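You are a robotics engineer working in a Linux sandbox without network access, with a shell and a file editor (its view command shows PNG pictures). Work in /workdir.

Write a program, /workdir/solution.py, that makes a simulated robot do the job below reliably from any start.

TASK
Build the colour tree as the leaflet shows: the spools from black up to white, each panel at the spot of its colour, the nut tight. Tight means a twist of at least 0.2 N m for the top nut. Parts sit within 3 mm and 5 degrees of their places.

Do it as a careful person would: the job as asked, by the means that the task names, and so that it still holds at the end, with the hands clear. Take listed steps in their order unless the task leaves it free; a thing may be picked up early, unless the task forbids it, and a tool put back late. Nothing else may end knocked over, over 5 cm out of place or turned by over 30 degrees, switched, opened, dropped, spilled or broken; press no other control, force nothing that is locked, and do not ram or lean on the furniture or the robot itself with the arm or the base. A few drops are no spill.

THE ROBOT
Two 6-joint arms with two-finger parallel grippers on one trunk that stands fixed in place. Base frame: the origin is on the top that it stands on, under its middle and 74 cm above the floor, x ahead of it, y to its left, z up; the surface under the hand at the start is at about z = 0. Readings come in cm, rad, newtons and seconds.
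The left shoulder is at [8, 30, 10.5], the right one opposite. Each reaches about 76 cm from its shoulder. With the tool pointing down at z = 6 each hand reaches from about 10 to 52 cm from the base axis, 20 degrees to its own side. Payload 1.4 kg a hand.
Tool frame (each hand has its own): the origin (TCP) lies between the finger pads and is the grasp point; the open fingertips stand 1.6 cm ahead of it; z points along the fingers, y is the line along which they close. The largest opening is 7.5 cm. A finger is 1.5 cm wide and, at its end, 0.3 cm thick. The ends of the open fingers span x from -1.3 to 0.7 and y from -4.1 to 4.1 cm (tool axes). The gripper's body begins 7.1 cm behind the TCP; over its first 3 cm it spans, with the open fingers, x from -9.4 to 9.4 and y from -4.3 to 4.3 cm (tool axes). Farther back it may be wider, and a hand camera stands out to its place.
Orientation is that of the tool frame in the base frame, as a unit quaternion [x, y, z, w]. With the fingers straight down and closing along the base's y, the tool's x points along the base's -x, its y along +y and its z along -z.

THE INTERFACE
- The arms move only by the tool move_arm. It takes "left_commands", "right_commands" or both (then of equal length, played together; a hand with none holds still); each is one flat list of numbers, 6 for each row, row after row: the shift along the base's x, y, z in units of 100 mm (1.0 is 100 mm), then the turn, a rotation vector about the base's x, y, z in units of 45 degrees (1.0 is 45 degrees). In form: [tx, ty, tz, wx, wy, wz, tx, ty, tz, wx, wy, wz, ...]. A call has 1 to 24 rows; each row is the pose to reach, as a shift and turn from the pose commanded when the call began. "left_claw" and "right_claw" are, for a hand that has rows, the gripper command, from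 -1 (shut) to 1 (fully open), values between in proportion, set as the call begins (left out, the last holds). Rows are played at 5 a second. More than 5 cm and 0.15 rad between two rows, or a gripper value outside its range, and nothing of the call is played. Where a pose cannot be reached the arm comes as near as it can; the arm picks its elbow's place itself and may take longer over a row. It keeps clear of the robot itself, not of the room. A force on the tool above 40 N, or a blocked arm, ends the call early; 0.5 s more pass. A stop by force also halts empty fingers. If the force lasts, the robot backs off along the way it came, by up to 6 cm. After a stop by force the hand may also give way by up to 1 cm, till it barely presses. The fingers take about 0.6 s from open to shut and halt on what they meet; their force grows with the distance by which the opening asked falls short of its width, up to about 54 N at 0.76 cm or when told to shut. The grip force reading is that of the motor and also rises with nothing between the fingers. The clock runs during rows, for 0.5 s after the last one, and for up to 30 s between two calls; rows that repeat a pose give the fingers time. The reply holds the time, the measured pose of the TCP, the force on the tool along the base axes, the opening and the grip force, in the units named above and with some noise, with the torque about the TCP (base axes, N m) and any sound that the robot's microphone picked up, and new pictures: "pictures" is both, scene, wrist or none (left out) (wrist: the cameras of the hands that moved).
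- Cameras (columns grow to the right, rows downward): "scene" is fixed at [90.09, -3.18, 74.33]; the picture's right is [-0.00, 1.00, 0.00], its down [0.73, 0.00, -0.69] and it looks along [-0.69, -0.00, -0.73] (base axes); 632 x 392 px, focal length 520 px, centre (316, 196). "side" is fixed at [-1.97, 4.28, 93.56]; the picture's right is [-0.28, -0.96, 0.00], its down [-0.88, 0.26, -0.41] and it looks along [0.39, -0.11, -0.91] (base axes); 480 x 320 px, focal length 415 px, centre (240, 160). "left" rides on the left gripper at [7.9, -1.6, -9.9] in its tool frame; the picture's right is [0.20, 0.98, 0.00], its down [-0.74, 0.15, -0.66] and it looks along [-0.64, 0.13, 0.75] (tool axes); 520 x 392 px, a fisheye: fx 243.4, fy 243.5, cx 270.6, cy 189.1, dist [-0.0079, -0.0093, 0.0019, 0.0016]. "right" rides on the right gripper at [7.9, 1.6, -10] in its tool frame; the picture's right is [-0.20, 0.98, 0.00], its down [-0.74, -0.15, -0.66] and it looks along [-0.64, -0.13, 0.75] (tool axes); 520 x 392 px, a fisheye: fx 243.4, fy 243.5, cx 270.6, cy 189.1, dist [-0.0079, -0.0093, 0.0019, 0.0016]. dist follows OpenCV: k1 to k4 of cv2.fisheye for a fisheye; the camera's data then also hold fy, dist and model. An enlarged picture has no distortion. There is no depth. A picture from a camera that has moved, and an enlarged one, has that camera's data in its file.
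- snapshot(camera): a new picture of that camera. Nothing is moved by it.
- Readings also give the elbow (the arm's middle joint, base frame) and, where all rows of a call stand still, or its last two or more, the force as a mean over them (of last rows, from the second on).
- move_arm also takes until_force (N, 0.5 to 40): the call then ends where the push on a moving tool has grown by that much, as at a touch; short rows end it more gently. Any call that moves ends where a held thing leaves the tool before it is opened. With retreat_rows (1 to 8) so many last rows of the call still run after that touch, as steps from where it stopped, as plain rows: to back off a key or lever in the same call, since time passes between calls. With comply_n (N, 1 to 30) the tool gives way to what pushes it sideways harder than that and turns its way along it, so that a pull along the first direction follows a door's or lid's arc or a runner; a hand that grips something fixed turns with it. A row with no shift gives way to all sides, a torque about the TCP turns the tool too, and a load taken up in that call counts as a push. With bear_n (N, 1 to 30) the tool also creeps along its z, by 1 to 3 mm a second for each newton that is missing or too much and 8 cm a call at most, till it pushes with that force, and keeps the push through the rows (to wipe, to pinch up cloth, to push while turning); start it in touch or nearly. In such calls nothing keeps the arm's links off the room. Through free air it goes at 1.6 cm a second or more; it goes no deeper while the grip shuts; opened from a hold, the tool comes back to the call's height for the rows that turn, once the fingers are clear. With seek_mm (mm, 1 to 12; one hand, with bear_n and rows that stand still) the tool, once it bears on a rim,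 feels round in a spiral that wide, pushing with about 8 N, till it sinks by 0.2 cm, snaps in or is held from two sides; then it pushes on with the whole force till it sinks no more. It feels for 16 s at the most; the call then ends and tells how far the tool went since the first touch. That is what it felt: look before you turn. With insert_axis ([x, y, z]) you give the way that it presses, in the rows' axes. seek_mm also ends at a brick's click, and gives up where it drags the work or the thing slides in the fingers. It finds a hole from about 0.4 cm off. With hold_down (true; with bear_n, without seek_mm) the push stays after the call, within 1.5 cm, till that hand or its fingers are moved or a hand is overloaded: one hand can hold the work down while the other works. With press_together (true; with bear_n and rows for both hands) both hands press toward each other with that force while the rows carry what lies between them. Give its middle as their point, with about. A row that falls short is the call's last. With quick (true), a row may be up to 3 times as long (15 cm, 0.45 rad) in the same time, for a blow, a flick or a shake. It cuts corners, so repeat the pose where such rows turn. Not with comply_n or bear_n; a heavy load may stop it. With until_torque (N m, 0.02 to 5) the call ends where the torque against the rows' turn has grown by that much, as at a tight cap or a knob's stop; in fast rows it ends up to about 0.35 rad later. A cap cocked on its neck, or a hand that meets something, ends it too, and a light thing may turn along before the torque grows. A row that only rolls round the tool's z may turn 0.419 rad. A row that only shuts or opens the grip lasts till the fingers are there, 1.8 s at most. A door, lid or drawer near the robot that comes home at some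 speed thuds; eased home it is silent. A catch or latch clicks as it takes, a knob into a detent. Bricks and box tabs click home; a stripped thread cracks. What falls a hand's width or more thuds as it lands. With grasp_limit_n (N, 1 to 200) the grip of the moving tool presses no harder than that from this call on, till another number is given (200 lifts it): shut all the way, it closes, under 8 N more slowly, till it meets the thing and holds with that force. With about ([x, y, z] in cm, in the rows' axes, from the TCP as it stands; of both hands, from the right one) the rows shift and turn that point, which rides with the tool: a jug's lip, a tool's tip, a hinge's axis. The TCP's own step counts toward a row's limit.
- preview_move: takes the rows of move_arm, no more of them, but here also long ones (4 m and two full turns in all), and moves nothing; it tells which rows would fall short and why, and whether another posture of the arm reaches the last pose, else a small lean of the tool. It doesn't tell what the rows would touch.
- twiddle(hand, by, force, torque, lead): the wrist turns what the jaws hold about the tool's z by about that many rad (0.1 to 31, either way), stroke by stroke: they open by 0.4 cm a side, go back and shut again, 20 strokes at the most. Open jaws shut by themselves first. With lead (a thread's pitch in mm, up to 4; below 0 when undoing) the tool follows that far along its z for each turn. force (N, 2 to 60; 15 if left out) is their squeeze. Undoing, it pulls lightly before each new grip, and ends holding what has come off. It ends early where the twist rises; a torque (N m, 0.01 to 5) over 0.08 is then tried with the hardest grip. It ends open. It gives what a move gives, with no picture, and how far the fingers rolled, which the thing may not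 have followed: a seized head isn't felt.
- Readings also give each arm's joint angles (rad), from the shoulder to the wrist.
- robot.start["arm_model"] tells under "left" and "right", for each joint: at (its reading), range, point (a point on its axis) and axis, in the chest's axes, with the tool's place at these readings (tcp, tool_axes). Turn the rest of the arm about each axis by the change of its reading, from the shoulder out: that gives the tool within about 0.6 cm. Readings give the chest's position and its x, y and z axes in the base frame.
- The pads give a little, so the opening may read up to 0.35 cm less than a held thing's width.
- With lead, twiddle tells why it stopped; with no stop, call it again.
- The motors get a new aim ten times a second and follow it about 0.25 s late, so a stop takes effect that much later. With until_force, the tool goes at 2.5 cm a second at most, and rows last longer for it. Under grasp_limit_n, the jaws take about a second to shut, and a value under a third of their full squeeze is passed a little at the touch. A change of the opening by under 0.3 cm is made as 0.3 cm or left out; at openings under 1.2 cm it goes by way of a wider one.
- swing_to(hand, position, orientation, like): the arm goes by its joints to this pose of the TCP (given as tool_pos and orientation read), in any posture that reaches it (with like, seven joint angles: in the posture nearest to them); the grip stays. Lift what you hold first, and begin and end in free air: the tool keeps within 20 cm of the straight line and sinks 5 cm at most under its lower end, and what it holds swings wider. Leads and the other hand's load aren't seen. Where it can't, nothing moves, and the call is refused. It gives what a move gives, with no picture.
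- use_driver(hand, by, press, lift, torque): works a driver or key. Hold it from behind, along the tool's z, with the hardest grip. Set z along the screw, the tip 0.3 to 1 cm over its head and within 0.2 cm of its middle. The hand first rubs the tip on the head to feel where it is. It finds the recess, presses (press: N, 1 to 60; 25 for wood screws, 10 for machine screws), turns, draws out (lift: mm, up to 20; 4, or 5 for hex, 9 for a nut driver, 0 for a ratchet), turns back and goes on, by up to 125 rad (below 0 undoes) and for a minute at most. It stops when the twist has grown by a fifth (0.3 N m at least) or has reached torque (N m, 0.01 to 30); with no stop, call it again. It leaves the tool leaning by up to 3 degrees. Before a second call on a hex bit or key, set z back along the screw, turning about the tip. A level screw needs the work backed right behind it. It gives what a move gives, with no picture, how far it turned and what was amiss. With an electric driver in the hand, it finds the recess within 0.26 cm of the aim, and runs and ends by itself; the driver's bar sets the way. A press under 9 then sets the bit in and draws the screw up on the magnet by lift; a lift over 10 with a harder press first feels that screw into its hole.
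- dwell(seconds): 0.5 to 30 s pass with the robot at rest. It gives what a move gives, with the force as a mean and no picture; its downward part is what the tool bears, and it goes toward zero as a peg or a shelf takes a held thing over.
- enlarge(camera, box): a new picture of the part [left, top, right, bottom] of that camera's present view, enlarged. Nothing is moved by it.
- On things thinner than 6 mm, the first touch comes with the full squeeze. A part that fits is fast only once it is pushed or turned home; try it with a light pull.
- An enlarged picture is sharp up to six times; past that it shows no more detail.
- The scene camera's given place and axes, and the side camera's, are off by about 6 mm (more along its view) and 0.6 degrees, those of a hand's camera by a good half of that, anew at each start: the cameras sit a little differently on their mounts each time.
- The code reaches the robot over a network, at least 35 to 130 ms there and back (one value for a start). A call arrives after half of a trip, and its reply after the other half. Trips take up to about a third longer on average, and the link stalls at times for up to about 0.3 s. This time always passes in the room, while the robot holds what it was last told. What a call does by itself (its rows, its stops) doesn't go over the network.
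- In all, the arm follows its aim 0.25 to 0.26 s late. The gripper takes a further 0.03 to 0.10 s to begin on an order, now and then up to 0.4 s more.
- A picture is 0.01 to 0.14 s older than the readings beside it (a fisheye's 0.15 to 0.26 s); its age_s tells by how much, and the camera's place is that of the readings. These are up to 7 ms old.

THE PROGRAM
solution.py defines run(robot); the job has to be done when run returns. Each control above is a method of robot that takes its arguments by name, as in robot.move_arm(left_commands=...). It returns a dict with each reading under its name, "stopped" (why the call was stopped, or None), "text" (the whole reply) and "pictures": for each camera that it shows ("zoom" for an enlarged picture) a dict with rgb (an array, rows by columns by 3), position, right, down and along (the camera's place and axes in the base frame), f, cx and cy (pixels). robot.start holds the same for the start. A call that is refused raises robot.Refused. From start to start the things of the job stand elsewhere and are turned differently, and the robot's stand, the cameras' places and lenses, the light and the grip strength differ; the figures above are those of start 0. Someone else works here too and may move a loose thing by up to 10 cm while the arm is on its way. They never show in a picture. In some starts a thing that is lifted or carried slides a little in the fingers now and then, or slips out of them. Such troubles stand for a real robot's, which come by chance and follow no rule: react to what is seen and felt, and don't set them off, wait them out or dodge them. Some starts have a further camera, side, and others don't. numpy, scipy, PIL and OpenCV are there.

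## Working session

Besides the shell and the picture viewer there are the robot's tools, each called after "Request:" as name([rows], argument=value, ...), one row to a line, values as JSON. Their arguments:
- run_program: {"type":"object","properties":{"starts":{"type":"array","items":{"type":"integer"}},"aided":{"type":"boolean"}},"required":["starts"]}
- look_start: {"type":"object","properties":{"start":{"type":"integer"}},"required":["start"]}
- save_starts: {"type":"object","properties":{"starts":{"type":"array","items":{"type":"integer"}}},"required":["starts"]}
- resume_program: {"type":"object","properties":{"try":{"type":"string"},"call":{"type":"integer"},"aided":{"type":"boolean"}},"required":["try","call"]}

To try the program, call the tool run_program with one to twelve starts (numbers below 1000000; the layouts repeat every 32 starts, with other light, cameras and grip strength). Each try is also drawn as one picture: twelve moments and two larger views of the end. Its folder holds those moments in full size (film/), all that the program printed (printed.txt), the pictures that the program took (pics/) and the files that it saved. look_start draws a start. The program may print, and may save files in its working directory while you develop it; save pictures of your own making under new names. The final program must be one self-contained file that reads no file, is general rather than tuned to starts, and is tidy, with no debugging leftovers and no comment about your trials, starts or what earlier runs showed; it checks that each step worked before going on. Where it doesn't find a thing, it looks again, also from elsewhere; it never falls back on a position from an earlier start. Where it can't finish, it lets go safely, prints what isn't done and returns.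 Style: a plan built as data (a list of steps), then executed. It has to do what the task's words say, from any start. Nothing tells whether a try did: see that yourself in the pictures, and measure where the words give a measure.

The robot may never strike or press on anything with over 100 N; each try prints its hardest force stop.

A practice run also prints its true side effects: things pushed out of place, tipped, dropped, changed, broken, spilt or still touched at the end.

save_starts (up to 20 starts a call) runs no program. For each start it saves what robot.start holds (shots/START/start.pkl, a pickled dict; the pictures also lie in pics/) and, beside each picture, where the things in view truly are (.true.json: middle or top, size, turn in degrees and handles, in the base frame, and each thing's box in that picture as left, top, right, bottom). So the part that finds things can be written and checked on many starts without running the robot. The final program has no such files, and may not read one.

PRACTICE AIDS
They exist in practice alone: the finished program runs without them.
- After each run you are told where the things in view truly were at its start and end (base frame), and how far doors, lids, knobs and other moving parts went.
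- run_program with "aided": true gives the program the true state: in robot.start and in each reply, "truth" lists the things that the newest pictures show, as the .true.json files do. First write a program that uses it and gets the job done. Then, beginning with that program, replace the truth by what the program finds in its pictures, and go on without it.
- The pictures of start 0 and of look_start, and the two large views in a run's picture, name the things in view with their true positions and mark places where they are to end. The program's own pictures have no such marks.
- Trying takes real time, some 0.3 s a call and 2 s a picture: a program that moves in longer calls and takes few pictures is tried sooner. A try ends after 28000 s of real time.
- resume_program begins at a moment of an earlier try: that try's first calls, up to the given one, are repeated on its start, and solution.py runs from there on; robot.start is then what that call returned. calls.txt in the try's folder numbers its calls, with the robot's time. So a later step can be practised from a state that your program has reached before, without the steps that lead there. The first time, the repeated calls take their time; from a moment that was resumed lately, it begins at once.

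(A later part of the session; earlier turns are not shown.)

```bash
cd /workdir && cat src/d_vision.py src/e_find.py
```

```text
# ---------------------------------------------------------------- pictures

class View:
    """A picture with its camera. `fix` takes the camera's given pose to the believed one."""

    def __init__(self, picture, fix=np.eye(4)):
        self.rgb = np.ascontiguousarray(picture['rgb'], np.float32)
        u, _, v = np.linalg.svd(np.c_[picture['right'], picture['down'], picture['along']])
        self.given = pose(picture['position'], u @ v)
        self.T = fix @ self.given
        self.f = np.array([picture['f'], picture.get('fy', picture['f'])], float)
        self.c = np.array([picture['cx'], picture['cy']]) - 0.5
        self.bend = np.r_[picture['dist'][::-1], 1] if picture.get('model') == 'fisheye' else None
        self.size = np.array(self.rgb.shape[1::-1])
        self.smooth = cv2.GaussianBlur(self.rgb, (0, 0), 0.7)

    @property
    def eye(self):
        return self.T[:3, 3]

    def pixel(self, points):
        P = (np.asarray(points, float) - self.eye) @ self.T[:3, :3]
        if self.bend is None:
            return P[..., :2] / np.maximum(P[..., 2:], 1e-3) * self.f + self.c
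        r = norm(P[..., :2], axis=-1, keepdims=True) + 1e-9
        a = np.arctan2(r, P[..., 2:])
        return P[..., :2] / r * a * np.polyval(self.bend, a * a) * self.f + self.c

    def ray(self, pixels):
        m = (np.asarray(pixels, float) - self.c) / self.f
        if self.bend is None:
            return unit(np.concatenate([m, np.ones_like(m[..., :1])], -1)) @ self.T[:3, :3].T
        a = d = norm(m, axis=-1, keepdims=True) + 1e-9
        for _ in range(4):
            a = d / np.polyval(self.bend, a * a)
        return np.concatenate([m / d * np.sin(a), np.cos(a)], -1) @ self.T[:3, :3].T

    def on_level(self, pixels, z):
        d = self.ray(pixels)
        return self.eye + d * (z - self.eye[2]) / np.minimum(d[..., 2:], -1e-3)

    def holds(self, pixels, margin=2):
        inside = ((pixels > margin) & (pixels < self.size - 1 - margin)).all(-1)
        if self.bend is not None:
            inside &= norm(pixels - self.size / 2, axis=-1) < 0.485 * self.size[0]
        return inside

    def colour(self, pixels, image=None):
        uv = np.asarray(pixels, np.float32)
        flat = uv.reshape(-1, uv.shape[-2], 2)
        got = cv2.remap(self.smooth if image is None else image, flat, None, cv2.INTER_LINEAR,
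                        borderMode=cv2.BORDER_REPLICATE)
        return got.reshape(uv.shape[:-1] + got.shape[2:])


def brightness(rgb):
    return np.log(rgb.mean(-1) + 10)


def likeness(rgb, colour):
    """How much of the colour there is in each pixel, from 0 to 1."""
    hsv = cv2.cvtColor(np.float32(rgb).reshape(-1, 1, 3), cv2.COLOR_RGB2HSV).reshape(rgb.shape)
    hue, width, _ = TINT[colour]
    off = np.square(((hsv[..., 0] - hue + 180) % 360 - 180) / width)
    return hsv[..., 1] * hsv[..., 2] / (hsv[..., 2] + 12) * np.exp(-0.5 * np.square(off.clip(0, 9)))


def contrast(kind, inner, outer):
    """How well two colours suit the two sides of an edge of this kind; about 1 is good."""
    if kind in COLOURS:
        tint = likeness(inner, kind) / min(0.2, 0.6 * TINT[kind][2])
        gain = tint - likeness(outer, kind) / min(0.2, 0.6 * TINT[kind][2])
        return np.maximum(gain, contrast('any', inner, outer).clip(0, 1) * tint.clip(0, 1) * (0.7 + gain).clip(0, 0.7))
    if kind == 'any':
        step = np.log(inner + 10) - np.log(outer + 10)
        return np.hypot(step.mean(-1), 2 * (step[..., 0] - step[..., 2])) / 0.2
    step = brightness(inner) - brightness(outer)
    return dict(spot=step / 0.4, light=step / 0.12, dark=-step / 0.2)[kind]


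# ---------------------------------------------------------------- edge models
# An edge is (kind, points, tangents, outward directions), in the frame of its thing.

def line_edge(kind, a, b, outward, step=0.4):
    a, b = np.array(a, float), np.array(b, float)
    n = max(2, int(round(norm(b - a) / step)))
    P = a + (b - a) * ((np.arange(n) + 0.75) / (n + 0.5))[:, None]
    return kind, P, np.tile(unit(b - a), (n, 1)), np.tile(np.array(outward, float), (n, 1))


def ring_edge(kind, centre, radius, n, keep=None):
    a = (np.arange(n) + 0.5) * 2 * np.pi / n
    out = np.c_[np.cos(a), np.sin(a), np.zeros(n)]
    P = np.array(centre, float) + radius * out
    use = np.ones(n, bool) if keep is None else keep(P, out)
    return kind, P[use], np.cross(Z, out)[use], out[use]


def flank_edges(eye, radius, z0, z1, step=0.3):
    """The two outlines of an upright cylinder round the z axis."""
    half = np.arccos(min(1, radius / norm(eye[:2])))
    outs = [rz(heading(eye) + side * half) @ X for side in (-1, 1)]
    return [line_edge('any', o * radius + z0 * Z, o * radius + z1 * Z, o, step) for o in outs]


def slot_edges(middle, R, width):
    u, v = R[:, :2].T
    along, across = u * SLOT_L / 2, v * width / 2
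    return [edge for s in (-1, 1) for edge in (
        line_edge('dark', middle - along + s * across, middle + along + s * across, s * v),
        line_edge('dark', middle + s * along - across / 2, middle + s * along + across / 2, s * u))]


def foot_edges(eye, filled):
    """The foot with its spots, its open slots and its rod."""
    edges = [ring_edge('any', FOOT_H * Z, FOOT_R - 0.08, 60, lambda P, o: ((eye - P) * o).sum(1) < -4),
             ring_edge('dark', 0.1 * Z, FOOT_R, 40, lambda P, o: ((eye - P) * o).sum(1) > 2),
             ring_edge('any', ROD_TOP * Z, 0.3, 12),
             *flank_edges(eye, ROD_R, FOOT_H + 0.3, ROD_TOP - 1.4, 0.4),
             *flank_edges(eye, ROD_R - 0.03, ROD_TOP - 1.3, ROD_TOP - 0.3, 0.2)]
    for k, colour in enumerate(COLOURS):
        R = rz(k * np.pi / 3)
        edges.append(ring_edge('spot', R @ (SPOT_AT, 0, FOOT_H + 0.02), SPOT_R, 16))
        edges += [] if colour in filled else slot_edges(R @ (SLOT_AT, 0, FOOT_H), R, SLOT_W)
    return edges


def panel_edges(colour, eye):
    """The outline of a panel as seen from eye, and the pale lines between its cells."""
    near = np.sign(eye[1]) * THICK / 2 * Y
    face_seen = abs(eye[1]) > THICK / 2
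    corners = np.insert(panel_outline(colour), 1, 0, axis=1)
    sides = list(zip(corners, np.roll(corners, -1, 0)))
    normals = [np.cross(Y, unit(b - a)) for a, b in sides]
    seen = [(eye - a) @ n > 0 for (a, _), n in zip(sides, normals)]
    edges = []
    for i, ((a, b), n) in enumerate(zip(sides, normals)):
        if seen[i]:
            edges.append(line_edge(colour, a - near, b - near, -unit(near) + n))
        if seen[i] != face_seen:
            edges.append(line_edge(colour, a + near, b + near, unit(near) + n))
        if seen[i] != seen[i - 1]:
            edges.append(line_edge(colour, a - 0.8 * near, a + 0.8 * near, n + normals[i - 1], 0.13))
    if face_seen:
        cells, x0 = CELLS[colour], -TAB_W / 2
        for row in range(1, 5):
            a = np.array([x0, 0, TAB_H + row * CELL_H]) + near
            edges.append(line_edge('line', a + 0.2 * X, a + (min(cells[row - 1:row + 1]) * CELL_W - 0.2) * X, Z, 0.6))
        if abs(unit(eye - 7 * Z)[1]) > 0.3:
            for row, col in itertools.product(range(5), range(1, 5)):
                if col < cells[row]:
                    a = np.array([x0 + col * CELL_W, 0, TAB_H + row * CELL_H]) + near
                    edges.append(line_edge('line', a + 0.3 * Z, a + (CELL_H - 0.3) * Z, X, 0.9))
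    return edges


def round_edges(name, eye):
    """The rims of a turned part that face the eye, and its flanks."""
    profile = np.array(PROFILE[name])
    normals = np.diff(profile, axis=0)[:, ::-1] * [1, -1]
    edges = [edge for (r, z0), (r1, z1) in zip(profile, profile[1:]) if r == r1
             for edge in flank_edges(eye, r, z0, z1, min(0.3, (z1 - z0) / 4))]
    for k, (r, z) in enumerate(profile):
        def seen(P, out):
            way = unit(eye - P)
            return (np.c_[(way * out).sum(1), way[:, 2]] @ unit(normals[max(k - 1, 0):k + 1]).T > 0.03).any(1)
        edges.append(ring_edge('any', z * Z, r, int(12 * r) + 10, seen))
    return edges


def model_of(name):
    """A thing's edges as seen from an eye in its frame, with the solids that hide its own far side."""
    if name == 'empty slot':
        return lambda eye: (slot_edges(1.6 * Z, np.eye(3), 0.62), [])
    if name in COLOURS:
        return lambda eye: (panel_edges(name, eye), SHAPE[name])
    return lambda eye: (round_edges(name, eye), SHAPE[name] if name == 'nut' else [])


def tree_model(parts):
    """The foot with the parts that are on it, given by their poses in the foot's frame."""
    solids = SHAPE['foot'] + [solid for name, T in parts.items() for solid in moved(SHAPE[name], T)]
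    shown = [name for name in COLOURS if name in parts] + [name for name in RADIUS if name in parts][-1:]

    def model(eye):
        edges = foot_edges(eye, parts)
        for name in shown:
            T = parts[name]
            edges += [(kind, at(T, P), D @ T[:3, :3].T, O @ T[:3, :3].T)
                      for kind, P, D, O in model_of(name)(at(inv(T), eye))[0]]
        return edges, solids
    return model


# ---------------------------------------------------------------- fitting models to pictures

class Samples:
    """The visible edge points of a model in one view, with how a nudge moves them."""

    def __init__(self, view, model, T, blockers):
        edges, own = model(at(inv(T), view.eye))
        kinds = np.concatenate([[e[0]] * len(e[1]) for e in edges])
        P, D, O = (np.concatenate([e[k] for e in edges]) for k in (1, 2, 3))
        P, D, O = at(T, P), D @ T[:3, :3].T, O @ T[:3, :3].T
        uv = view.pixel(P)
        use = view.holds(uv, 4) & ((P - view.eye) @ view.T[:3, 2] > 1)
        use &= np.arange(len(P)) % np.ceil(0.5 / (norm(np.cross(D, unit(P - view.eye)), axis=1) + 0.05)) == 0
        use &= ~hidden(P, view.eye, moved(own, T) + list(blockers))
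        P, D, O, self.uv, self.kinds = P[use], D[use], O[use], uv[use], kinds[use]
        slope = np.stack([view.pixel(P + 0.01 * e) - self.uv for e in np.eye(3)], -1) / 0.01
        self.along = unit(np.einsum('nij,nj->ni', slope, D))
        across = self.along[:, ::-1] * [1, -1]
        self.out = across * np.where(np.einsum('ni,nij,nj->n', across, slope, O) < 0, -1, 1)[:, None]
        self.J2 = np.concatenate([np.cross((P - T[:3, 3])[:, None], slope), slope], -1)
        self.J = np.einsum('ni,nij->nj', self.out, self.J2)
        self.view = view

    def response(self, uv, width, image=None):
        """How well the picture suits each edge if it lay at uv (points, trials, 2)."""
        step = self.out[:, None] * width
        inner, outer = self.view.colour(uv - step, image), self.view.colour(uv + step, image)
        got = np.zeros(uv.shape[:2], np.float32)
        for kind in set(self.kinds):
            k = self.kinds == kind
            if kind == 'line':
                middle = self.view.colour(uv[k], image)
                got[k] = (np.log(middle.min(-1) + 10) - np.log(np.maximum(inner[k], outer[k]).min(-1) + 10)) / 0.15
            else:
                got[k] = contrast(kind, inner[k], outer[k])
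        return got.clip(0, 1)

    def candidates(self, reach, count=3):
        """The best few edges along each point's normal: offsets in pixels, and weights."""
        s = np.arange(-reach - 1, reach + 1.1, 0.5)
        uv = self.uv[:, None] + self.out[:, None] * s[:, None]
        rgb = sum(self.view.colour(uv + self.along[:, None] * k) for k in (-1.2, 0, 1.2)) / 3
        slope = norm(np.roll(rgb, -1, 1) - np.roll(rgb, 1, 1), axis=-1)
        slope = np.where((self.kinds == 'line')[:, None], rgb.min(-1), slope)
        a, b, c = slope[:, 1:-3], slope[:, 2:-2], slope[:, 3:-1]
        near_best = cv2.dilate(slope, np.ones((1, 9), np.uint8))[:, 2:-2]
        uv = uv[:, 2:-2]
        weight = self.response(uv, 2.0) * ((b >= a) & (b > c)) * self.view.holds(uv) * (b / (near_best + 1e-6)) ** 2
        offset = s[2:-2] + 0.25 * (a - c) / np.minimum(a - 2 * b + c, -1e-6)
        best = np.argsort(-weight * (1 - 0.2 * np.abs(s[2:-2]) / reach), 1)[:, :count]
        return np.take_along_axis(offset, best, 1), np.take_along_axis(weight, best, 1)


class Fit:
    """A pose found in pictures: `support` is the share of its visible edges that were met."""

    def __init__(self, T, cov, met=0.0, count=0, score=-np.inf):
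        self.T, self.cov, self.count, self.score = T, cov, count, score
        self.support = met / max(count, 1)
        self.good = self.support > 0.4 and count > 25


def rough_poses(view, model, T, cov, blockers, count):
    """Slides the model over the picture and returns the poses at its best few places."""
    s = Samples(view, model, T, blockers)
    if len(s.uv) < 8:
        return []
    J = s.J2.mean(0)
    spread = J @ cov @ J.T
    reach = np.minimum(3 * np.sqrt(np.diag(spread)), 160)
    if reach.max() < 5:
        return []
    step = max(1.5, np.sqrt(reach.prod()) / 24)
    grid = np.stack(np.meshgrid(*[np.arange(-r, r + step, step) for r in reach]), -1)
    nudges = grid.reshape(-1, 2) @ (cov @ J.T @ np.linalg.inv(spread)).T
    uv = s.uv[:, None] + np.einsum('nij,kj->nki', s.J2, nudges)
    image = cv2.GaussianBlur(view.rgb, (0, 0), 0.5 * step)
    score = (s.response(uv, max(2.0, step), image) * view.holds(uv)).sum(0).reshape(grid.shape[:2])
    peaks = np.flatnonzero(score >= cv2.dilate(score, np.ones((5, 5), np.uint8)))
    return [nudged(T, nudges[k]) for k in peaks[np.argsort(-score.ravel()[peaks])][:count]]


def polish(views, model, T, prior, cov, blockers, reaches):
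    """Pulls the model onto the edges near it, from many slightly different beginnings."""
    info = np.linalg.inv(cov)
    rng = np.random.default_rng(0)
    for reach in reaches:
        found = [s for s in (Samples(v, model, T, blockers) for v in views) if len(s.uv)]
        if sum(len(s.uv) for s in found) < 8:
            return Fit(prior, cov)
        J = np.concatenate([s.J for s in found])
        offset, weight = map(np.concatenate, zip(*[s.candidates(reach) for s in found]))
        home = gap(prior, T)
        wide = np.linalg.cholesky(np.linalg.inv(info + J.T @ J / len(J) * (5 / reach) ** 2))
        d = rng.standard_normal((24 if reach > 4 else 1, 6)) @ wide.T
        d[0] = 0
        for sigma in np.geomspace(max(1.0, reach / 3), 0.7, 8):
            miss = offset - (d @ J.T)[..., None]
            w = weight * np.exp(-0.5 * (miss / sigma) ** 2)
            w = w / (w.sum(-1, keepdims=True) + 0.3) * 0.3 / sigma ** 2
            H = (J.T * w.sum(-1)[:, None]) @ J + info
            d = np.linalg.solve(H, ((w * offset).sum(-1) @ J + info @ home)[..., None])[..., 0]
        met = (weight * np.exp(-0.5 * (offset - (d @ J.T)[..., None]) ** 2)).max(-1).sum(-1)
        score = met - np.einsum('ki,ij,kj->k', d - home, info, d - home)
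        k = score.argmax()
        T = nudged(T, d[k])
    return Fit(T, np.linalg.inv(H[k]), met[k], len(J), score[k])


def fit(views, model, prior, cov, blockers=(), tries=3):
    """The pose near `prior` at which a model suits the views best. The widest view comes first."""
    starts = [prior] + (rough_poses(views[0], model, prior, cov, blockers, tries) if tries else [])
    best = max((polish(views[:1], model, T, prior, cov, blockers, (9, 4)) for T in starts), key=lambda f: f.score)
    return polish(views, model, best.T, prior, cov, blockers, (8, 4, 3) if len(views) > 1 else (3,))



def learned(cov, slopes, prior, found, nudge):
    """What a fit, begun with the doubt `prior`, tells of unknowns that nudge its thing by `slopes`."""
    gain = cov @ slopes.T @ np.linalg.inv(prior)
    return gain @ nudge, cov - gain @ (prior - found.cov) @ gain.T


def refine(views, model, T, cov, blur, blockers, tries=3):
    """Betters a pose T and its doubt by views whose own errors blur it. Also gives the fit."""
    found = fit(views, model, T, cov + blur, blockers, tries)
    if found.good:
        step, cov = learned(cov, np.eye(6), cov + blur, found, gap(found.T, T))
        T = nudged(T, step)
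    return T, cov, found


# ---------------------------------------------------------------- searching the table
# Pictures are redrawn as seen from above, at the heights where a thing shows a feature.
# A template is a list of (feature, height, points, weight), tried at every place and turn.

GRID = 0.4
PLACES = np.stack(np.meshgrid(np.arange(-4, 60, GRID), np.arange(-76, 76, GRID), indexing='ij'), -1)
# How much lighter and bluer than the table a part's top looks (logarithms), and the spread of each.
LOOK = {'black': (-0.58, 0.21, 0.2, 0.11), 'dark grey': (-0.23, 0.21, 0.15, 0.1), 'middle grey': (0.17, 0.21, 0.15, 0.1),
        'light grey': (0.45, 0.22, 0.17, 0.1), 'white': (0.68, 0.24, 0.2, 0.11), 'disc': (0.48, 0.24, 0.22, 0.11),
        'nut': (0.1, -0.6, 0.5, 0.3), 'foot': (-0.45, 0.25, 0.3, 0.2)}


class Survey:
    """A view with its bird's-eye pictures; what the robot's arms hide in it is left out."""

    def __init__(self, view, arms):
        self.view, self.levels = view, {}
        coarse = np.stack(np.meshgrid(*[np.arange(3, n, 6) for n in view.size]), -1)
        covered = hidden(view.eye + 250 * view.ray(coarse.reshape(-1, 2)), view.eye, arms + FIXTURES)
        covered = cv2.dilate(np.uint8(covered.reshape(coarse.shape[:2])), np.ones((3, 3), np.uint8))
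        self.covered = cv2.resize(covered, tuple(view.size), interpolation=cv2.INTER_NEAREST)
        rgb, weight = self.level(0.0)
        logs = np.log(rgb + np.float32(5))
        usual = np.median(logs[weight > 0], axis=0) if weight.any() else 0
        step = logs - usual
        plain = np.float32((weight > 0) & (np.ptp(step, axis=-1) < 0.1) & (np.abs(step[..., 1]) < 0.5))[..., None]
        self.table = usual + cv2.blur(step * plain, (31, 31)) / (cv2.blur(plain, (31, 31))[..., None] + 0.02)

    def level(self, z):
        """The picture drawn at this height, and how much each place in it counts."""
        if z not in self.levels:
            view, points = self.view, np.insert(PLACES, 2, z, axis=-1)
            uv, way = view.pixel(points), view.eye - points
            distance = norm(way, axis=-1)
            seen = view.holds(uv) & (way @ view.T[:3, 2] < 0) & (view.colour(uv, self.covered) == 0)
            weight = seen * (view.f[0] / distance / 6).clip(0, 1) * (way[..., 2] / distance * 2.5 - 0.5).clip(0, 1)
            self.levels[z] = np.uint8(view.colour(uv)), np.float32(weight)
        return self.levels[z]

    def shade(self, z):
        """How much lighter and how much bluer than the table each place is."""
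        step = np.log(self.level(z)[0] + np.float32(5)) - self.table
        return step.mean(-1), step[..., 2] - step[..., 0]

    def feature(self, name, z):
        """How much each place looks like a kind of part, or like a colour (name, least strength)."""
        if name not in LOOK:
            return (likeness(self.level(z)[0], name[0]) / name[1] * 2.5 - 2).clip(0, 1)
        (light, blue), (light_is, blue_is, light_by, blue_by) = self.shade(z), LOOK[name]
        return np.exp(-0.5 * (((light - light_is) / light_by) ** 2 + ((blue - blue_is) / blue_by) ** 2))


def circles(*radii, centre=(0, 0)):
    a = np.arange(40) * np.pi / 20
    return np.concatenate([np.c_[np.cos(a), np.sin(a)] * r + centre for r in radii])


def round_template(name):
    r, z = RADIUS[name], 1.2 if name == 'nut' else HEIGHT[name]
    return [(name, z, circles(*np.linspace(0.75, r - 0.3, 4)), 1.3), (name, z, circles(r + 0.6, r + 1.1), -1.3),
            (name, z, circles(0.1), -0.3)]


def foot_template():
    template = [('foot', FOOT_H, circles(3, 4, 5), 0.3), ('foot', FOOT_H, circles(9.5), -0.3)]
    for k, colour in enumerate(COLOURS):
        spot = (rz(k * np.pi / 3) @ X * SPOT_AT)[:2]
        template += [((colour, 0.22), FOOT_H, circles(0.2, 0.45, centre=spot), 0.15),
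                     ((colour, 0.22), FOOT_H, circles(1.5, centre=spot), -0.15)]
    return template


def standing_template(colour):
    def strip(x0, x1, y=0.0):
        return np.linspace((x0, y), (x1, y), 30) - (TAB_W / 2, 0)
    tint = colour, TINT[colour][2]
    template = [(tint, 15.5, strip(0, 4), -0.1)]
    for row, cells in enumerate(CELLS[colour]):
        z, end = round(STAND_FLOOR + TAB_H + (row + 0.5) * CELL_H, 1), cells * CELL_W
        template += [(tint, z, strip(0.2, end - 0.2), 0.08 * cells),
                     (tint, z, np.r_[strip(-1.6, -0.4), strip(end + 0.4, end + 1.6)], -0.16),
                     (tint, z, np.r_[strip(0, end, -1.5), strip(0, end, 1.5)], -0.04 * cells)]
    return template


def sweep(surveys, template, turns=1, count=6):
    """The best few places and turns of a template on the table, as (score, pose)."""
    maps = {}
    for name, z in {part[:2] for part in template}:
        weights = [survey.level(z)[1] for survey in surveys]
        maps[name, z] = sum(s.feature(name, z) * w for s, w in zip(surveys, weights)) / (sum(weights) + 0.2)
    half = int(max(norm(part[2], axis=1).max() for part in template) / GRID) + 2
    scores = np.zeros((turns,) + PLACES.shape[:2], np.float32)
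    for k, (key, image) in itertools.product(range(turns), maps.items()):
        kernel = np.zeros((2 * half + 1,) * 2, np.float32)
        for _, _, points, weight in (part for part in template if part[:2] == key):
            cells = np.rint(points @ rz(2 * np.pi * k / turns)[:2, :2].T / GRID).astype(int) + half
            np.add.at(kernel, tuple(cells.T), weight / len(points))
        scores[k] += cv2.filter2D(np.float32(image), -1, kernel, borderType=cv2.BORDER_CONSTANT)
    best = np.argwhere((scores >= maximum_filter(scores, (turns // 4 + 1, 11, 11), mode='wrap')) & (scores > 0.1))
    best = best[np.argsort(-scores[tuple(best.T)])[:count]]
    return [(scores[k, i, j], pose((*PLACES[i, j], 0), rz(2 * np.pi * k / turns))) for k, i, j in best]


def examine(surveys, name, T, blockers):
    """Fits a part near T to the pictures that show that place best. Gives their support, and the pose."""
    cell = tuple(np.rint((T[:2, 3] - PLACES[0, 0]) / GRID).astype(int).clip(0, np.subtract(PLACES.shape[:2], 1)))

    def clarity(survey):
        sharpness = min(survey.view.f[0] / norm(survey.view.eye - T[:3, 3]), 20)
        weight = survey.level(HEIGHT.get(name, 8.1))[1][cell]
        return weight and weight * sharpness * (1 - hidden(corners(name, T), survey.view.eye, blockers).mean())

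    cov, met, count = resting_doubt(name, T, 0.6), 0, 20
    for survey in sorted(filter(clarity, surveys), key=clarity)[:-6:-1]:
        blur = doubt(T, 0.35, 0.5 * DEG, survey.view.eye)
        T, cov, found = refine([survey.view], model_of(name), T, cov, blur, blockers, 1)
        met, count = met + found.support * found.count, count + found.count
    return met / count, T


def find_panel(surveys, colour, blockers):
    """The pose of a panel that stands in a stand, or None."""
    best = 0.55, None
    for score, T in sweep(surveys, standing_template(colour), 48, 4):
        support, T = examine(surveys, colour, shifted(T, STAND_FLOOR * Z), blockers)
        best = max(best, (support + 0.5 * score, T), key=lambda pair: pair[0])
    return best[1]


def find_rounds(surveys, names, blockers):
    """The poses of the turned parts. The spools look alike, so the places are shared out among all."""
    places, worth, poses = [], np.zeros((len(names), 10 * len(names))), {}
    for row, name in enumerate(names):
        for score, T in sweep(surveys, round_template(name), count=10 if name == 'nut' else 6):
            if clearance(at(T, [0.5 * Z]), 0, blockers) > 0.5:
                support, T = examine(surveys, name, T, blockers)
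                column = next((k for k, p in enumerate(places) if norm(p - T[:3, 3]) < 2), len(places))
                places += [T[:3, 3]] * (column == len(places))
                if support + 0.5 * score > max(worth[row, column], 0.72):
                    worth[row, column], poses[row, column] = support + 0.5 * score, T
    return {names[row]: poses[row, column] for row, column in zip(*linear_sum_assignment(-worth)) if worth[row, column]}
```

```bash
cd /workdir && cat src/f_arm.py src/g_grasp.py
```

```text
# ---------------------------------------------------------------- cameras and arms

class Trouble(Exception):
    """Something did not go as meant; the step may be tried again."""


class Stopped(Trouble):
    """A move ended early."""


class Scene:
    """Where the things are believed to be, and the robot's latest readings."""

    def __init__(self, robot):
        self.robot, self.readings = robot, robot.start
        self.lying = {}
        self.stands = {}
        self.built = []
        self.fixtures = FIXTURES + [leaflet_zone(60, -60), UNKNOWN]
        self.dice = np.random.default_rng(0)
        self.arms = [Arm(self, side) for side in BASES]
        self.fixed = [Camera(self, name) for name in ('side', 'scene') if name in robot.start['pictures']]

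    def other(self, arm):
        return self.arms[arm is self.arms[0]]

    def holder(self, name):
        return next((arm for arm in self.arms if arm.load == name), None)

    def things(self, without=None):
        """The solids of all that is on the table; without the foot is also without what is on it."""
        left_out = [without] + (self.built if without == 'foot' else [])
        solids = [s for name, T in self.lying.items() if name not in left_out for s in moved(SHAPE[name], T)]
        return solids + [s for T in self.stands.values() for s in moved(STAND, T)]

    def set_foot(self, T):
        for name in self.built:
            self.lying[name] = T @ inv(self.lying['foot']) @ self.lying[name]
        self.lying['foot'] = T

    def fence(self, *more):
        """Keeps the arms to the part of the table on which the work lies."""
        middle, ys = self.lying['foot'][1, 3], [T[1, 3] for T in self.lying.values()]
        left, right = max(62, max(ys) + 17), min(-62, min(ys) - 17)
        self.fixtures = [*FIXTURES, leaflet_zone(middle + 33, middle - 33), *more,
                         box((-20, left, 0), (90, 120, 28)), box((-20, -120, 0), (90, right, 28))]

    def tree(self):
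        return tree_model({name: inv(self.lying['foot']) @ self.lying[name] for name in self.built})

    def blockers(self, without=None):
        """All that may hide something from a camera."""
        return self.things(without) + [s for arm in self.arms for s in arm.solids(without)]


class Camera:
    """A fixed camera. The errors of its given place are learned from sightings of the foot."""
    USUAL = np.zeros(6)
    SPREAD = np.r_[[0.8 * DEG] * 3, [1.3] * 3]
    WOBBLE = 0.02, 0.02 * DEG

    def __init__(self, scene, name):
        self.scene, self.name = scene, name
        self.lens = View(scene.robot.start['pictures'][name])
        self.errors = self.USUAL
        self.cov = np.diag(self.SPREAD ** 2)

    def given(self):
        return self.lens.given

    def place(self, errors):
        return nudged(self.given(), errors)

    def aimed(self):
        """The camera's geometry as it stands now, without a new picture."""
        self.lens.T = self.place(self.errors)
        return self.lens

    def slopes(self, T):
        """How each error would seem to nudge a thing at T."""
        now = self.place(self.errors)
        steps = 1e-4 * np.eye(len(self.errors))
        return np.array([gap(now @ inv(self.place(self.errors + e)) @ T, T) for e in steps]).T / 1e-4

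    def doubt(self, T):
        slopes = self.slopes(T)
        return slopes @ self.cov @ slopes.T + doubt(T, *self.WOBBLE, pivot=self.aimed().eye)

    def picture(self, frame=None):
        """The whole view, or an enlarged part (left, top, right, bottom) of it."""
        if frame is None:
            picture = self.scene.robot.snapshot(camera=self.name)['pictures'][self.name]
        else:
            picture = self.scene.robot.enlarge(camera=self.name, box=[int(v) for v in frame])['pictures']['zoom']
        return View(picture, self.place(self.errors) @ inv(self.given()))

    def close_up(self, points, border=6):
        """An enlarged picture of the points, or None if they are out of view."""
        lens = self.aimed()
        uv = lens.pixel(points[(points - lens.eye) @ lens.T[:3, 2] > 1])
        if not lens.holds(uv).any():
            return None
        half = np.maximum(np.ptp(uv, axis=0) / 2 + border, lens.size / 14)
        middle = (uv.min(0) + uv.max(0)) / 2
        return self.picture(np.r_[(middle - half).clip(0, lens.size), (middle + half).clip(0, lens.size)])

    def pictures(self, *regions):
        """An enlarged picture of each set of points that is in view."""
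        return [view for view in (self.close_up(points, 12) for points in regions) if view]

    def register(self, views):
        """Finds the foot in the views, learns from it, and sets the views true to it."""
        foot = self.scene.lying['foot']
        prior = self.doubt(foot)
        found = fit(views, self.scene.tree(), foot, prior, self.scene.blockers('foot'))
        if found.support < 0.45 or found.count < 60:
            return None
        step, self.cov = learned(self.cov, self.slopes(foot), prior, found, gap(found.T, foot))
        self.errors = self.errors + step
        self.cov += np.diag((0.02 * self.SPREAD) ** 2)
        for view in views:
            view.T = foot @ inv(found.T) @ view.T
        return found


class Arm(Camera):
    """An arm with its hand camera. Its errors: joint offsets, sag, its base and the camera's mount."""
    USUAL = np.r_[np.radians([0, 0.35, 0, 0, 0, 0,  0, -0.45, -0.15, -0.65, -1.1, -1.5,  0, -1.1, 0]), 0, 0, -0.2, [0] * 6]
    SPREAD = np.r_[np.radians([0.5, 0.5, 0.4, 2.8, 1.6, 2.8,  0.1, 0.15, 0.15, 0.3, 0.3, 0.3,  0.35, 0.4, 1.2]), 2, 1.6, 0.2,
                   [0.3 * DEG] * 3, [0.3] * 3]
    WOBBLE = 0.08, 0.15 * DEG

    def __init__(self, scene, side):
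        super().__init__(scene, side)
        self.nominal = pose(BASES[side])
        self.aim = self.reading()
        self.mount = inv(self.aim) @ self.lens.given
        self.camera_y = round(self.mount[1, 3], 1)
        self.load, self.grip = None, None

    # ----- where the arm is

    def reading(self):
        readings = self.scene.readings
        return pose(readings[self.name + '_tool_pos'], Rotation.from_quat(readings[self.name + '_orientation']).as_matrix())

    def width(self):
        return self.scene.readings[self.name + '_gripper_width']

    def bias(self, q, errors):
        """By how much the joints lie from their readings: an offset, and a sag under the hand's weight."""
        frames = chain(self.nominal, q)
        hand = frames[-1][..., :3, :] @ [-3, 0, -10, 1]
        levers = np.stack([np.cross(F[..., :3, axis], hand - F[..., :3, 3])[..., 2] for F, axis in zip(frames, AXES)], -1)
        return errors[:6] + errors[6:12] * levers / (0.7 * LEVERS)

    def given(self):
        return self.reading() @ self.mount

    def place(self, errors):
        q = posture(self.nominal, self.reading())
        tool = chain(nudged(self.nominal, errors[12:18]), q + self.bias(q, errors))[-1]
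        return tool @ nudged(self.mount, errors[18:])

    def base(self):
        return nudged(self.nominal, self.errors[12:18])

    def joints(self, T=None):
        """The true posture now, or that to which a commanded pose leads."""
        q = posture(self.nominal, self.reading() if T is None else T)
        return q + self.bias(q, self.errors)

    def tool(self):
        return chain(self.base(), self.joints())[-1]

    def held(self):
        return self.tool() @ self.grip

    def solids(self, without=None, q=None):
        frames = chain(self.base(), self.joints() if q is None else q)
        opening = self.width() + (0.7 if without == self.load and without in RADIUS else 0)
        solids = moved(hand_solids(round(opening, 1), self.camera_y), frames[-1])
        solids += [solid.moved(frames[k]) for k, solid in LINK_SOLIDS] + [CAMERA_BOX.moved(frames[-1] @ self.mount)]
        return solids + (moved(SHAPE[self.load], self.held()) if self.load not in (None, without) else [])

    def pictures(self, *regions):
        return [self.picture()] + super().pictures(*regions)

    # ----- where it can go

    def limits(self):
        low, high = LOW + self.errors[:6].clip(0) + 0.03, HIGH + self.errors[:6].clip(None, 0) - 0.03
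        return np.maximum(low, [-2, -0.75, 0.55, -2, -2, -3]), np.minimum(high, [2, 2, 2.8, 2, 2, 3])

    def room(self, q):
        """How far a posture, or each of a stack, lies from the nearest joint limit."""
        low, high = self.limits()
        return np.minimum(q - low, high - q).min(-1)

    def clearance(self, q, solids, opening=None, cargo=None):
        """The gap to the solids in each posture; cargo is a name with its poses in the tool frame."""
        frames = chain(self.base(), q)
        opening = round(self.width() if opening is None else opening, 1)
        groups = [(frames[k], balls) for k, balls in LINK_BALLS] + [(frames[-1], hand_balls(opening, self.camera_y))]
        if cargo:
            groups.append((frames[-1] @ cargo[1], load_balls(cargo[0])))
        points = np.concatenate([at(T, balls[:, :3]) for T, balls in groups], -2)
        return clearance(points, np.concatenate([balls[:, 3] for _, balls in groups]), solids)

    def surroundings(self):
        return self.scene.things() + self.scene.other(self).solids() + self.scene.fixtures + [TABLE]

    def keep_out(self):
        return moved(KEEP_OUT, self.base() @ inv(self.nominal))

    def allowed(self, *tools):
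        """Whether the controller would let the arm go through these poses to the last of them."""
        q = posture(self.base(), np.array(tools))
        aims = self.aims(np.r_[np.linspace(self.joints(), q[0], 12)[1:], q[1:]])
        return f' {len(aims)} (' not in self.scene.robot.preview_move(**self.rows(aims))['text']

    # ----- moving

    def aims(self, postures):
        return chain(self.nominal, postures - self.bias(postures, self.errors))[-1]

    def rows(self, aims):
        steps = np.array([gap(T, self.aim) for T in aims])
        return {self.name + '_commands': np.c_[steps[:, 3:] / 10, steps[:, :3] / (45 * DEG)].ravel().tolist()}

    def send(self, aims, **options):
        """Plays commanded poses, with further ones between those that lie too far apart."""
        aims = [T for A, B in zip([self.aim, *aims], aims) for T in between(A, B, 4.5, 0.14)]
        for first in range(0, len(aims), 24):
            part = aims[first:first + 24]
            self.scene.readings = self.scene.robot.move_arm(**self.rows(part), **options)
            self.aim = part[-1]
            if self.scene.readings['stopped']:
                self.aim = self.reading()
                raise Stopped(f"the {self.name} arm was {self.scene.readings['stopped']}")

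    def play(self, postures, rest=1, **options):
        self.send(self.aims(np.concatenate([postures] + [postures[-1:]] * rest)), **options)

    def slide(self, aim, heights):
        self.send([shifted(aim, z * Z) for z in heights])

    def jaws(self, opening, **options):
        self.send([self.aim] * 2, **{self.name + '_claw': 2 * min(opening / FULL_OPENING, 1) - 1}, **options)
        return self.width()

    def glide(self, T, step=1.0, keep=1.0, **options):
        """Moves the tool straight to T. The command keeps this share of its present lead over the arm."""
        lead = self.joints(self.aim) - self.joints()
        q = posture(self.base(), between(self.tool(), T, step, min(0.11, step / 12)))
        if self.room(q[-1]) < -0.03:
            raise Trouble(f'the {self.name} arm cannot reach')
        self.play(q + lead * np.linspace(1, keep, len(q) + 1)[1:, None], **options)

    def settle(self, T, point=(0, 0, 0), within=0.1, angle=1.0 * DEG, rounds=5):
        """Corrects until this point of the tool is where it is at T, and the tool turned nearly so."""
        for _ in range(rounds):
            now = self.tool()
            miss, askew = at(T, point) - at(now, point), norm(gap(T, now)[:3]) > angle
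            if norm(miss) < within and not askew:
                return
            if norm(gap(self.aim, self.reading())[3:]) > 1.8:
                self.glide(now, keep=0)
                raise Trouble(f'the {self.name} hand does not follow')
            self.glide(T if askew else shifted(now, miss))

    def travel(self, goal, margin=2.5):
        """Goes to a posture along a path that keeps clear of everything, slowly where it is narrow."""
        start, solids, barred = self.joints(), self.surroundings(), self.keep_out()
        cargo = self.load and (self.load, self.grip)
        ends = self.clearance(np.array([start, goal]), solids, cargo=cargo)
        least = min(1, self.clearance(np.array([start, goal]), barred).min() - 0.3)
        for wide in (margin, margin / 2, 0.6):
            def free(q):
                away = norm((q[:, None] - [start, goal]) * LEVERS, axis=-1)
                need = np.minimum(wide, (ends - 0.2 + 0.06 * (wide - 0.5) * away).min(-1))
                return (self.clearance(q, solids, cargo=cargo) > need) & (self.clearance(q, barred) > least)
            path = plan_path(start, goal, free, *self.limits())
            if path:
                break
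        else:
            raise Trouble(f'the {self.name} arm has no free path')
        rows = []
        for a, b in zip(path, path[1:]):
            fine = np.linspace(a, b, 60)
            tools = chain(self.base(), fine)[-1]
            steps = np.array([gap(B, A) for A, B in zip(tools, tools[1:])])
            size = np.maximum(norm(steps[:, 3:], axis=1), 30 * norm(steps[:, :3], axis=1))
            pace = (self.clearance(fine[1:], solids, cargo=cargo) + 0.3).clip(1.0, 3.6)
            clock = np.r_[0, np.cumsum(np.maximum(size / pace, np.abs(b - a).max() / 59 / 0.12))]
            ticks = np.linspace(0, clock[-1], int(clock[-1]) + 2)[1:]
            rows += [a + (b - a) * share for share in np.interp(ticks, clock, np.linspace(0, 1, 60))] + [b]
        self.play(np.array(rows))

    def go(self, T, **options):
        self.travel(posture(self.base(), T), **options)

    def withdraw(self):
        """Draws the open hand straight away from what is near it, backward or upward."""
        T, solids = self.tool(), self.surroundings()
        ways = unit(np.array([-T[:3, 2], Z - 2 * T[:3, 2], Z - T[:3, 2], 2 * Z - T[:3, 2], Z]))
        tools = pose(ways[:, None] * np.arange(0, 11, 0.7)[:, None]) @ T
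        q = posture(self.base(), tools)
        free = self.clearance(q, solids)
        open_way = np.cumprod((self.room(q) > -0.03) & (free > np.minimum(free[0, 0] - 0.2, 0.8)), axis=1) > 0
        worth = np.where(open_way, free.clip(None, 2.6) - 0.01 * np.arange(free.shape[1]) - 0.03 * np.arange(5)[:, None], -9)
        self.glide(tools[np.unravel_index(worth.argmax(), worth.shape)], 0.8)

    def park(self):
        """Draws the hand back and up, out of the other hand's way."""
        q = np.array([0.5 * np.sign(self.nominal[1, 3]), -0.6, 1.5, 1.2, 0, 0])
        if np.abs(self.joints() - q).max() > 0.15:
            self.travel(q)

    def rise(self):
        """Lifts the hand straight up from its start, leaning it outward as far as that needs."""
        T, outward, path = self.tool(), -rz(self.joints()[0]) @ Y, []
        for up in np.arange(1, 15, 1.5):
            q = posture(self.base(), np.array([shifted(swung(T, a * DEG * outward, T[:3, 3]), up * Z) for a in range(60)]))
            path.append(q[np.argmax(self.room(q) > 0)])
        self.play(np.array(path), rest=0)

    def vantages(self, point, near, far, steep=0.55):
        """Free postures in which the hand's camera looks down at the point, and the camera's places."""
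        rng, n = self.scene.dice, 12000
        R = Rotation.random(n, rng).as_matrix()
        sight = np.einsum('nij,nj->ni', R, unit(rng.uniform((-0.55, -0.5, 1), (0.55, -0.15, 1), (n, 3))))
        eyes = point - sight * rng.uniform(near, far, (n, 1))
        q = posture(self.base(), pose(eyes, R) @ inv(self.mount))
        good = np.flatnonzero((self.room(q) > 0.1) & (sight[:, 2] < -steep))
        if len(good):
            good = good[self.clearance(q[good], self.surroundings(), cargo=self.load and (self.load, self.grip)) > 3.9]
        return q[good], eyes[good]


# ---------------------------------------------------------------- choosing how to hold a part
# A hold is the tool's pose in the part's frame. A way is a few tool poses that must all be free.

YAW_STEP = 12 * DEG
YAWS = pose(R=np.array([rz(k * YAW_STEP) for k in range(30)]))
# The nut is turned in strokes that swing the leaning hand so far to each side.
SWING = 4 * YAW_STEP
TIP_ABOVE = dict(dict.fromkeys(SPOOLS, 0.5), disc=0.0, nut=0.55)
PANEL_OPENING, PANEL_RELEASE = 3.0, 1.8
HAND_OVER_COST = 0.8


def opening_for(name):
    return PANEL_OPENING if name in COLOURS else min(FULL_OPENING, 2 * RADIUS[name] + 2.2)


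def round_holds(name):
    R = np.array([ry(np.pi - tilt * DEG) for tilt in (10, 18, 25, 31, 37, 42)])
    return pose((0, 0, TIP_ABOVE[name]) - R @ (0.6, 0, FINGERTIP), R)


def backed(tools, distance):
    """Where the tool stands before it moves in to a hold, and after it has let go."""
    return tools @ pose(-distance * Z)


@functools.lru_cache
def panel_holds(colour):
    """Holds with both pads well on the panel's faces, and what each is worth for pushing it home."""
    upper = itertools.product((-60, -45, -30, -15, 0, 8, 15, 22, 30, 37, 45, 60, 75),
                              np.arange(-1, 4, 0.8), (13, 12.3, 11.4, 10.4, 9.3, 8.2, 7.1))
    lower = itertools.product((-135, -90, 90, 135, 180), (-0.5, 1.5), (1.5, 3, 5, 8))
    holds = np.array([pose((x, 0, z), ry(np.pi - a * DEG) @ rz(roll))
                      for a, x, z in (*upper, *lower) for roll in (0, np.pi)])
    pads = at(holds, [(0, 0, 1.3), (-1.1, 0, 0.2), (0.5, 0, 0.2), (0, 0, -0.3)])
    on_face = (clearance(pads[:, :, None], 0, SHAPE[colour]) < 0.01).all(-1)
    body = hand_solids(PANEL_OPENING, 0)[4:] + [box((6, -3, -13), (11, 3, -8))]
    balls = load_balls(colour)
    free = clearance(at(np.linalg.inv(holds), balls[:, :3]), balls[:, 3], body) > 1.3
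    holds = holds[on_face & free]
    depth = (clearance(at(holds, [(-0.5, 0, -1.3), (-0.5, 0, -2.2)])[:, :, None], 0, SHAPE[colour]) < 0.01).sum(-1)
    return holds, 0.08 * depth - 0.1 * (np.abs(holds[:, 0, 3]) - 0.5).clip(0)


def beside(hold, holds):
    """For each of the holds, whether a second hand has room there while one hand is at `hold`."""
    balls = hand_balls(PANEL_OPENING, 0)
    balls = balls[balls[:, 1] >= 0]
    hand = hand_solids(PANEL_OPENING, 0)[2:] + [box((6, -3, -13), (10.5, 3, -8.3))]
    points = at(inv(hold) @ holds, balls[:, :3])
    points[..., 1] = np.abs(points[..., 1])
    return clearance(points, balls[:, 3], hand, 1.3) > 1.1


@functools.lru_cache
def hold_pairs(colour):
    holds = panel_holds(colour)[0]
    return np.array([beside(hold, holds) for hold in holds])


def merit(arm, ways, solids, opening):
    """For each way, how comfortably the arm follows it: up to 1.5, or -inf if it cannot."""
    q = posture(arm.base(), np.stack(np.broadcast_arrays(*ways), -3))
    room = arm.room(q).min(-1) / 0.12
    free, off = np.zeros((2,) + room.shape)
    if (room > 0).any():
        free[room > 0] = arm.clearance(q[room > 0], solids, opening).min(-1)
        off[room > 0] = arm.clearance(q[room > 0], arm.keep_out(), opening).min(-1)
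    least = np.minimum(room, free)
    worth = least.clip(0, 1) + 0.06 * room.clip(0, 4) + 0.1 * free.clip(0, 2.5) - 0.08 * (3 - off).clip(0)
    return np.where(least > 0.05, worth, -np.inf)


def best_pick(scene, name, T, holds, merits):
    """The arm and hold of the highest merit that the controller allows."""
    order = np.argsort(-merits, axis=None)[:min(60, np.isfinite(merits).sum())]
    for side, k in zip(*np.unravel_index(order, (2, len(holds)))):
        if scene.arms[side].allowed(T @ approach(name, holds[k]), T @ holds[k]):
            return scene.arms[side], holds[k]
    raise Trouble('no hand can reach it')


def obstacles(arm, name):
    return arm.scene.things(name) + arm.scene.fixtures


def approach(name, holds):
    """From where the hand looks at a part before it moves in: its fingers are clear of the part there."""
    if name not in COLOURS:
        return shifted(backed(holds, 3), 3 * Z)
    distances = np.arange(5, 12.0)
    tips = at(holds[..., None, :, :] @ pose(-distances[:, None] * Z), [(0, 0, FINGERTIP), (-2, 0, 0), (-4, 0, -2), (-6, 0, -4)])
    return holds @ pose(-distances[(clearance(tips, 0, SHAPE[name]) > 1.8).argmax(-1)][..., None] * Z)


def pick_merit(arm, name, T, holds):
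    solids = obstacles(arm, name) + ([TABLE] if name in COLOURS else [])
    return merit(arm, [T @ approach(name, holds), T @ holds, shifted(T @ holds, 3 * Z)], solids, opening_for(name))


def slot_entry(slot):
    """Where a panel begins its way into the slot: above it and a little away from the trunk."""
    return slot @ pose((1.5, 0, FOOT_H - SLOT_FLOOR + 1.3))


def slot_merit(arm, colour, holds):
    slot = slot_pose(arm.scene.lying['foot'], colour)
    ways = [slot_entry(slot) @ holds, shifted(slot @ holds, 2.9 * Z), slot @ holds, backed(slot @ holds, 3.5)]
    return merit(arm, ways, obstacles(arm, colour) + [TABLE], PANEL_RELEASE)


def rod_merit(arm, name, holds):
    """For each hold, and each turn of the part about the rod."""
    tools = arm.scene.lying['foot'] @ YAWS @ holds[..., None, :, :]
    ways = [shifted(tools, z * Z) for z in (ROD_TOP + 1.8, max(SEAT[name], 12.2))]
    solids = [s for s in obstacles(arm, name) if norm(s.centre[:2] - arm.scene.lying['foot'][:2, 3]) > 0.5]
    merits = merit(arm, ways, solids, opening_for(name))
    return minimum_filter1d(merits, 2 * round(SWING / YAW_STEP) + 1, mode='wrap') if name == 'nut' else merits


def panel_values(scene, colour, hand_overs):
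    """For each arm and hold, how good the best way into the slot is, with so many hand-overs at most."""
    holds, worth = panel_holds(colour)
    values = np.array([slot_merit(arm, colour, holds) + worth for arm in scene.arms])
    for _ in range(hand_overs):
        passed = np.where(hold_pairs(colour), values[::-1, None], -np.inf).max(-1)
        values = np.maximum(values, np.minimum(passed, 1.5) + 0.5 * worth - HAND_OVER_COST)
    return values


def choose_panel_pick(scene, colour):
    holds = panel_holds(colour)[0]
    picks = np.array([pick_merit(arm, colour, scene.lying[colour], holds) for arm in scene.arms])
    for hand_overs in (0, 3):
        total = picks + panel_values(scene, colour, hand_overs)
        if total.max() > 3 - HAND_OVER_COST:
            break
    return best_pick(scene, colour, scene.lying[colour], holds, total)


def choose_meeting(giver, taker):
    """The taker's hold on the giver's panel, and the panel's pose in free air for the hand-over."""
    scene, colour, given = giver.scene, giver.load, inv(giver.grip)
    holds = panel_holds(colour)[0]
    values = np.where(beside(given, holds), panel_values(scene, colour, 2)[scene.arms.index(taker)], -np.inf)
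    rng, n = np.random.default_rng(2), 5000
    places = pose(rng.uniform((20, -14, 24), (38, 14, 38), (n, 3)), Rotation.random(n, rng).as_matrix()) @ pose(-7 * Z)
    solids = scene.things() + scene.fixtures
    gives = merit(giver, [places @ given, places @ approach(colour, given)], solids, PANEL_OPENING)
    places, gives = places[gives > 1.2], gives[gives > 1.2]
    for k in np.argsort(-values)[:min(30, np.isfinite(values).sum())]:
        takes = merit(taker, [places @ holds[k], places @ approach(colour, holds[k])], solids, PANEL_OPENING)
        total = gives + takes - 0.01 * places[:, 2, 3]
        for j in np.argsort(-total)[:min(8, (takes > 1.1).sum())]:
            other = giver.solids(colour, posture(giver.base(), places[j] @ given))
            if taker.clearance(posture(taker.base(), places[j] @ holds[k]), other, PANEL_OPENING) > 0.6:
                return holds[k], places[j]
    raise Trouble('there is no way to hand it over')


def round_values(scene, name, T):
    """For each arm and hold of a turned part at T: the merit of the pick, and that of the whole way to the rod."""
    holds = round_holds(name)
    picks = np.array([pick_merit(arm, name, T, YAWS @ holds[:, None]) for arm in scene.arms])
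    return picks, picks + [rod_merit(arm, name, holds).max(-1, keepdims=True) for arm in scene.arms]


def choose_round_pick(scene, name):
    picks, totals = round_values(scene, name, scene.lying[name])
    holds = (YAWS @ round_holds(name)[:, None]).reshape(-1, 4, 4)
    return best_pick(scene, name, scene.lying[name], holds, np.maximum(totals, picks + 1.5 - HAND_OVER_COST))
```

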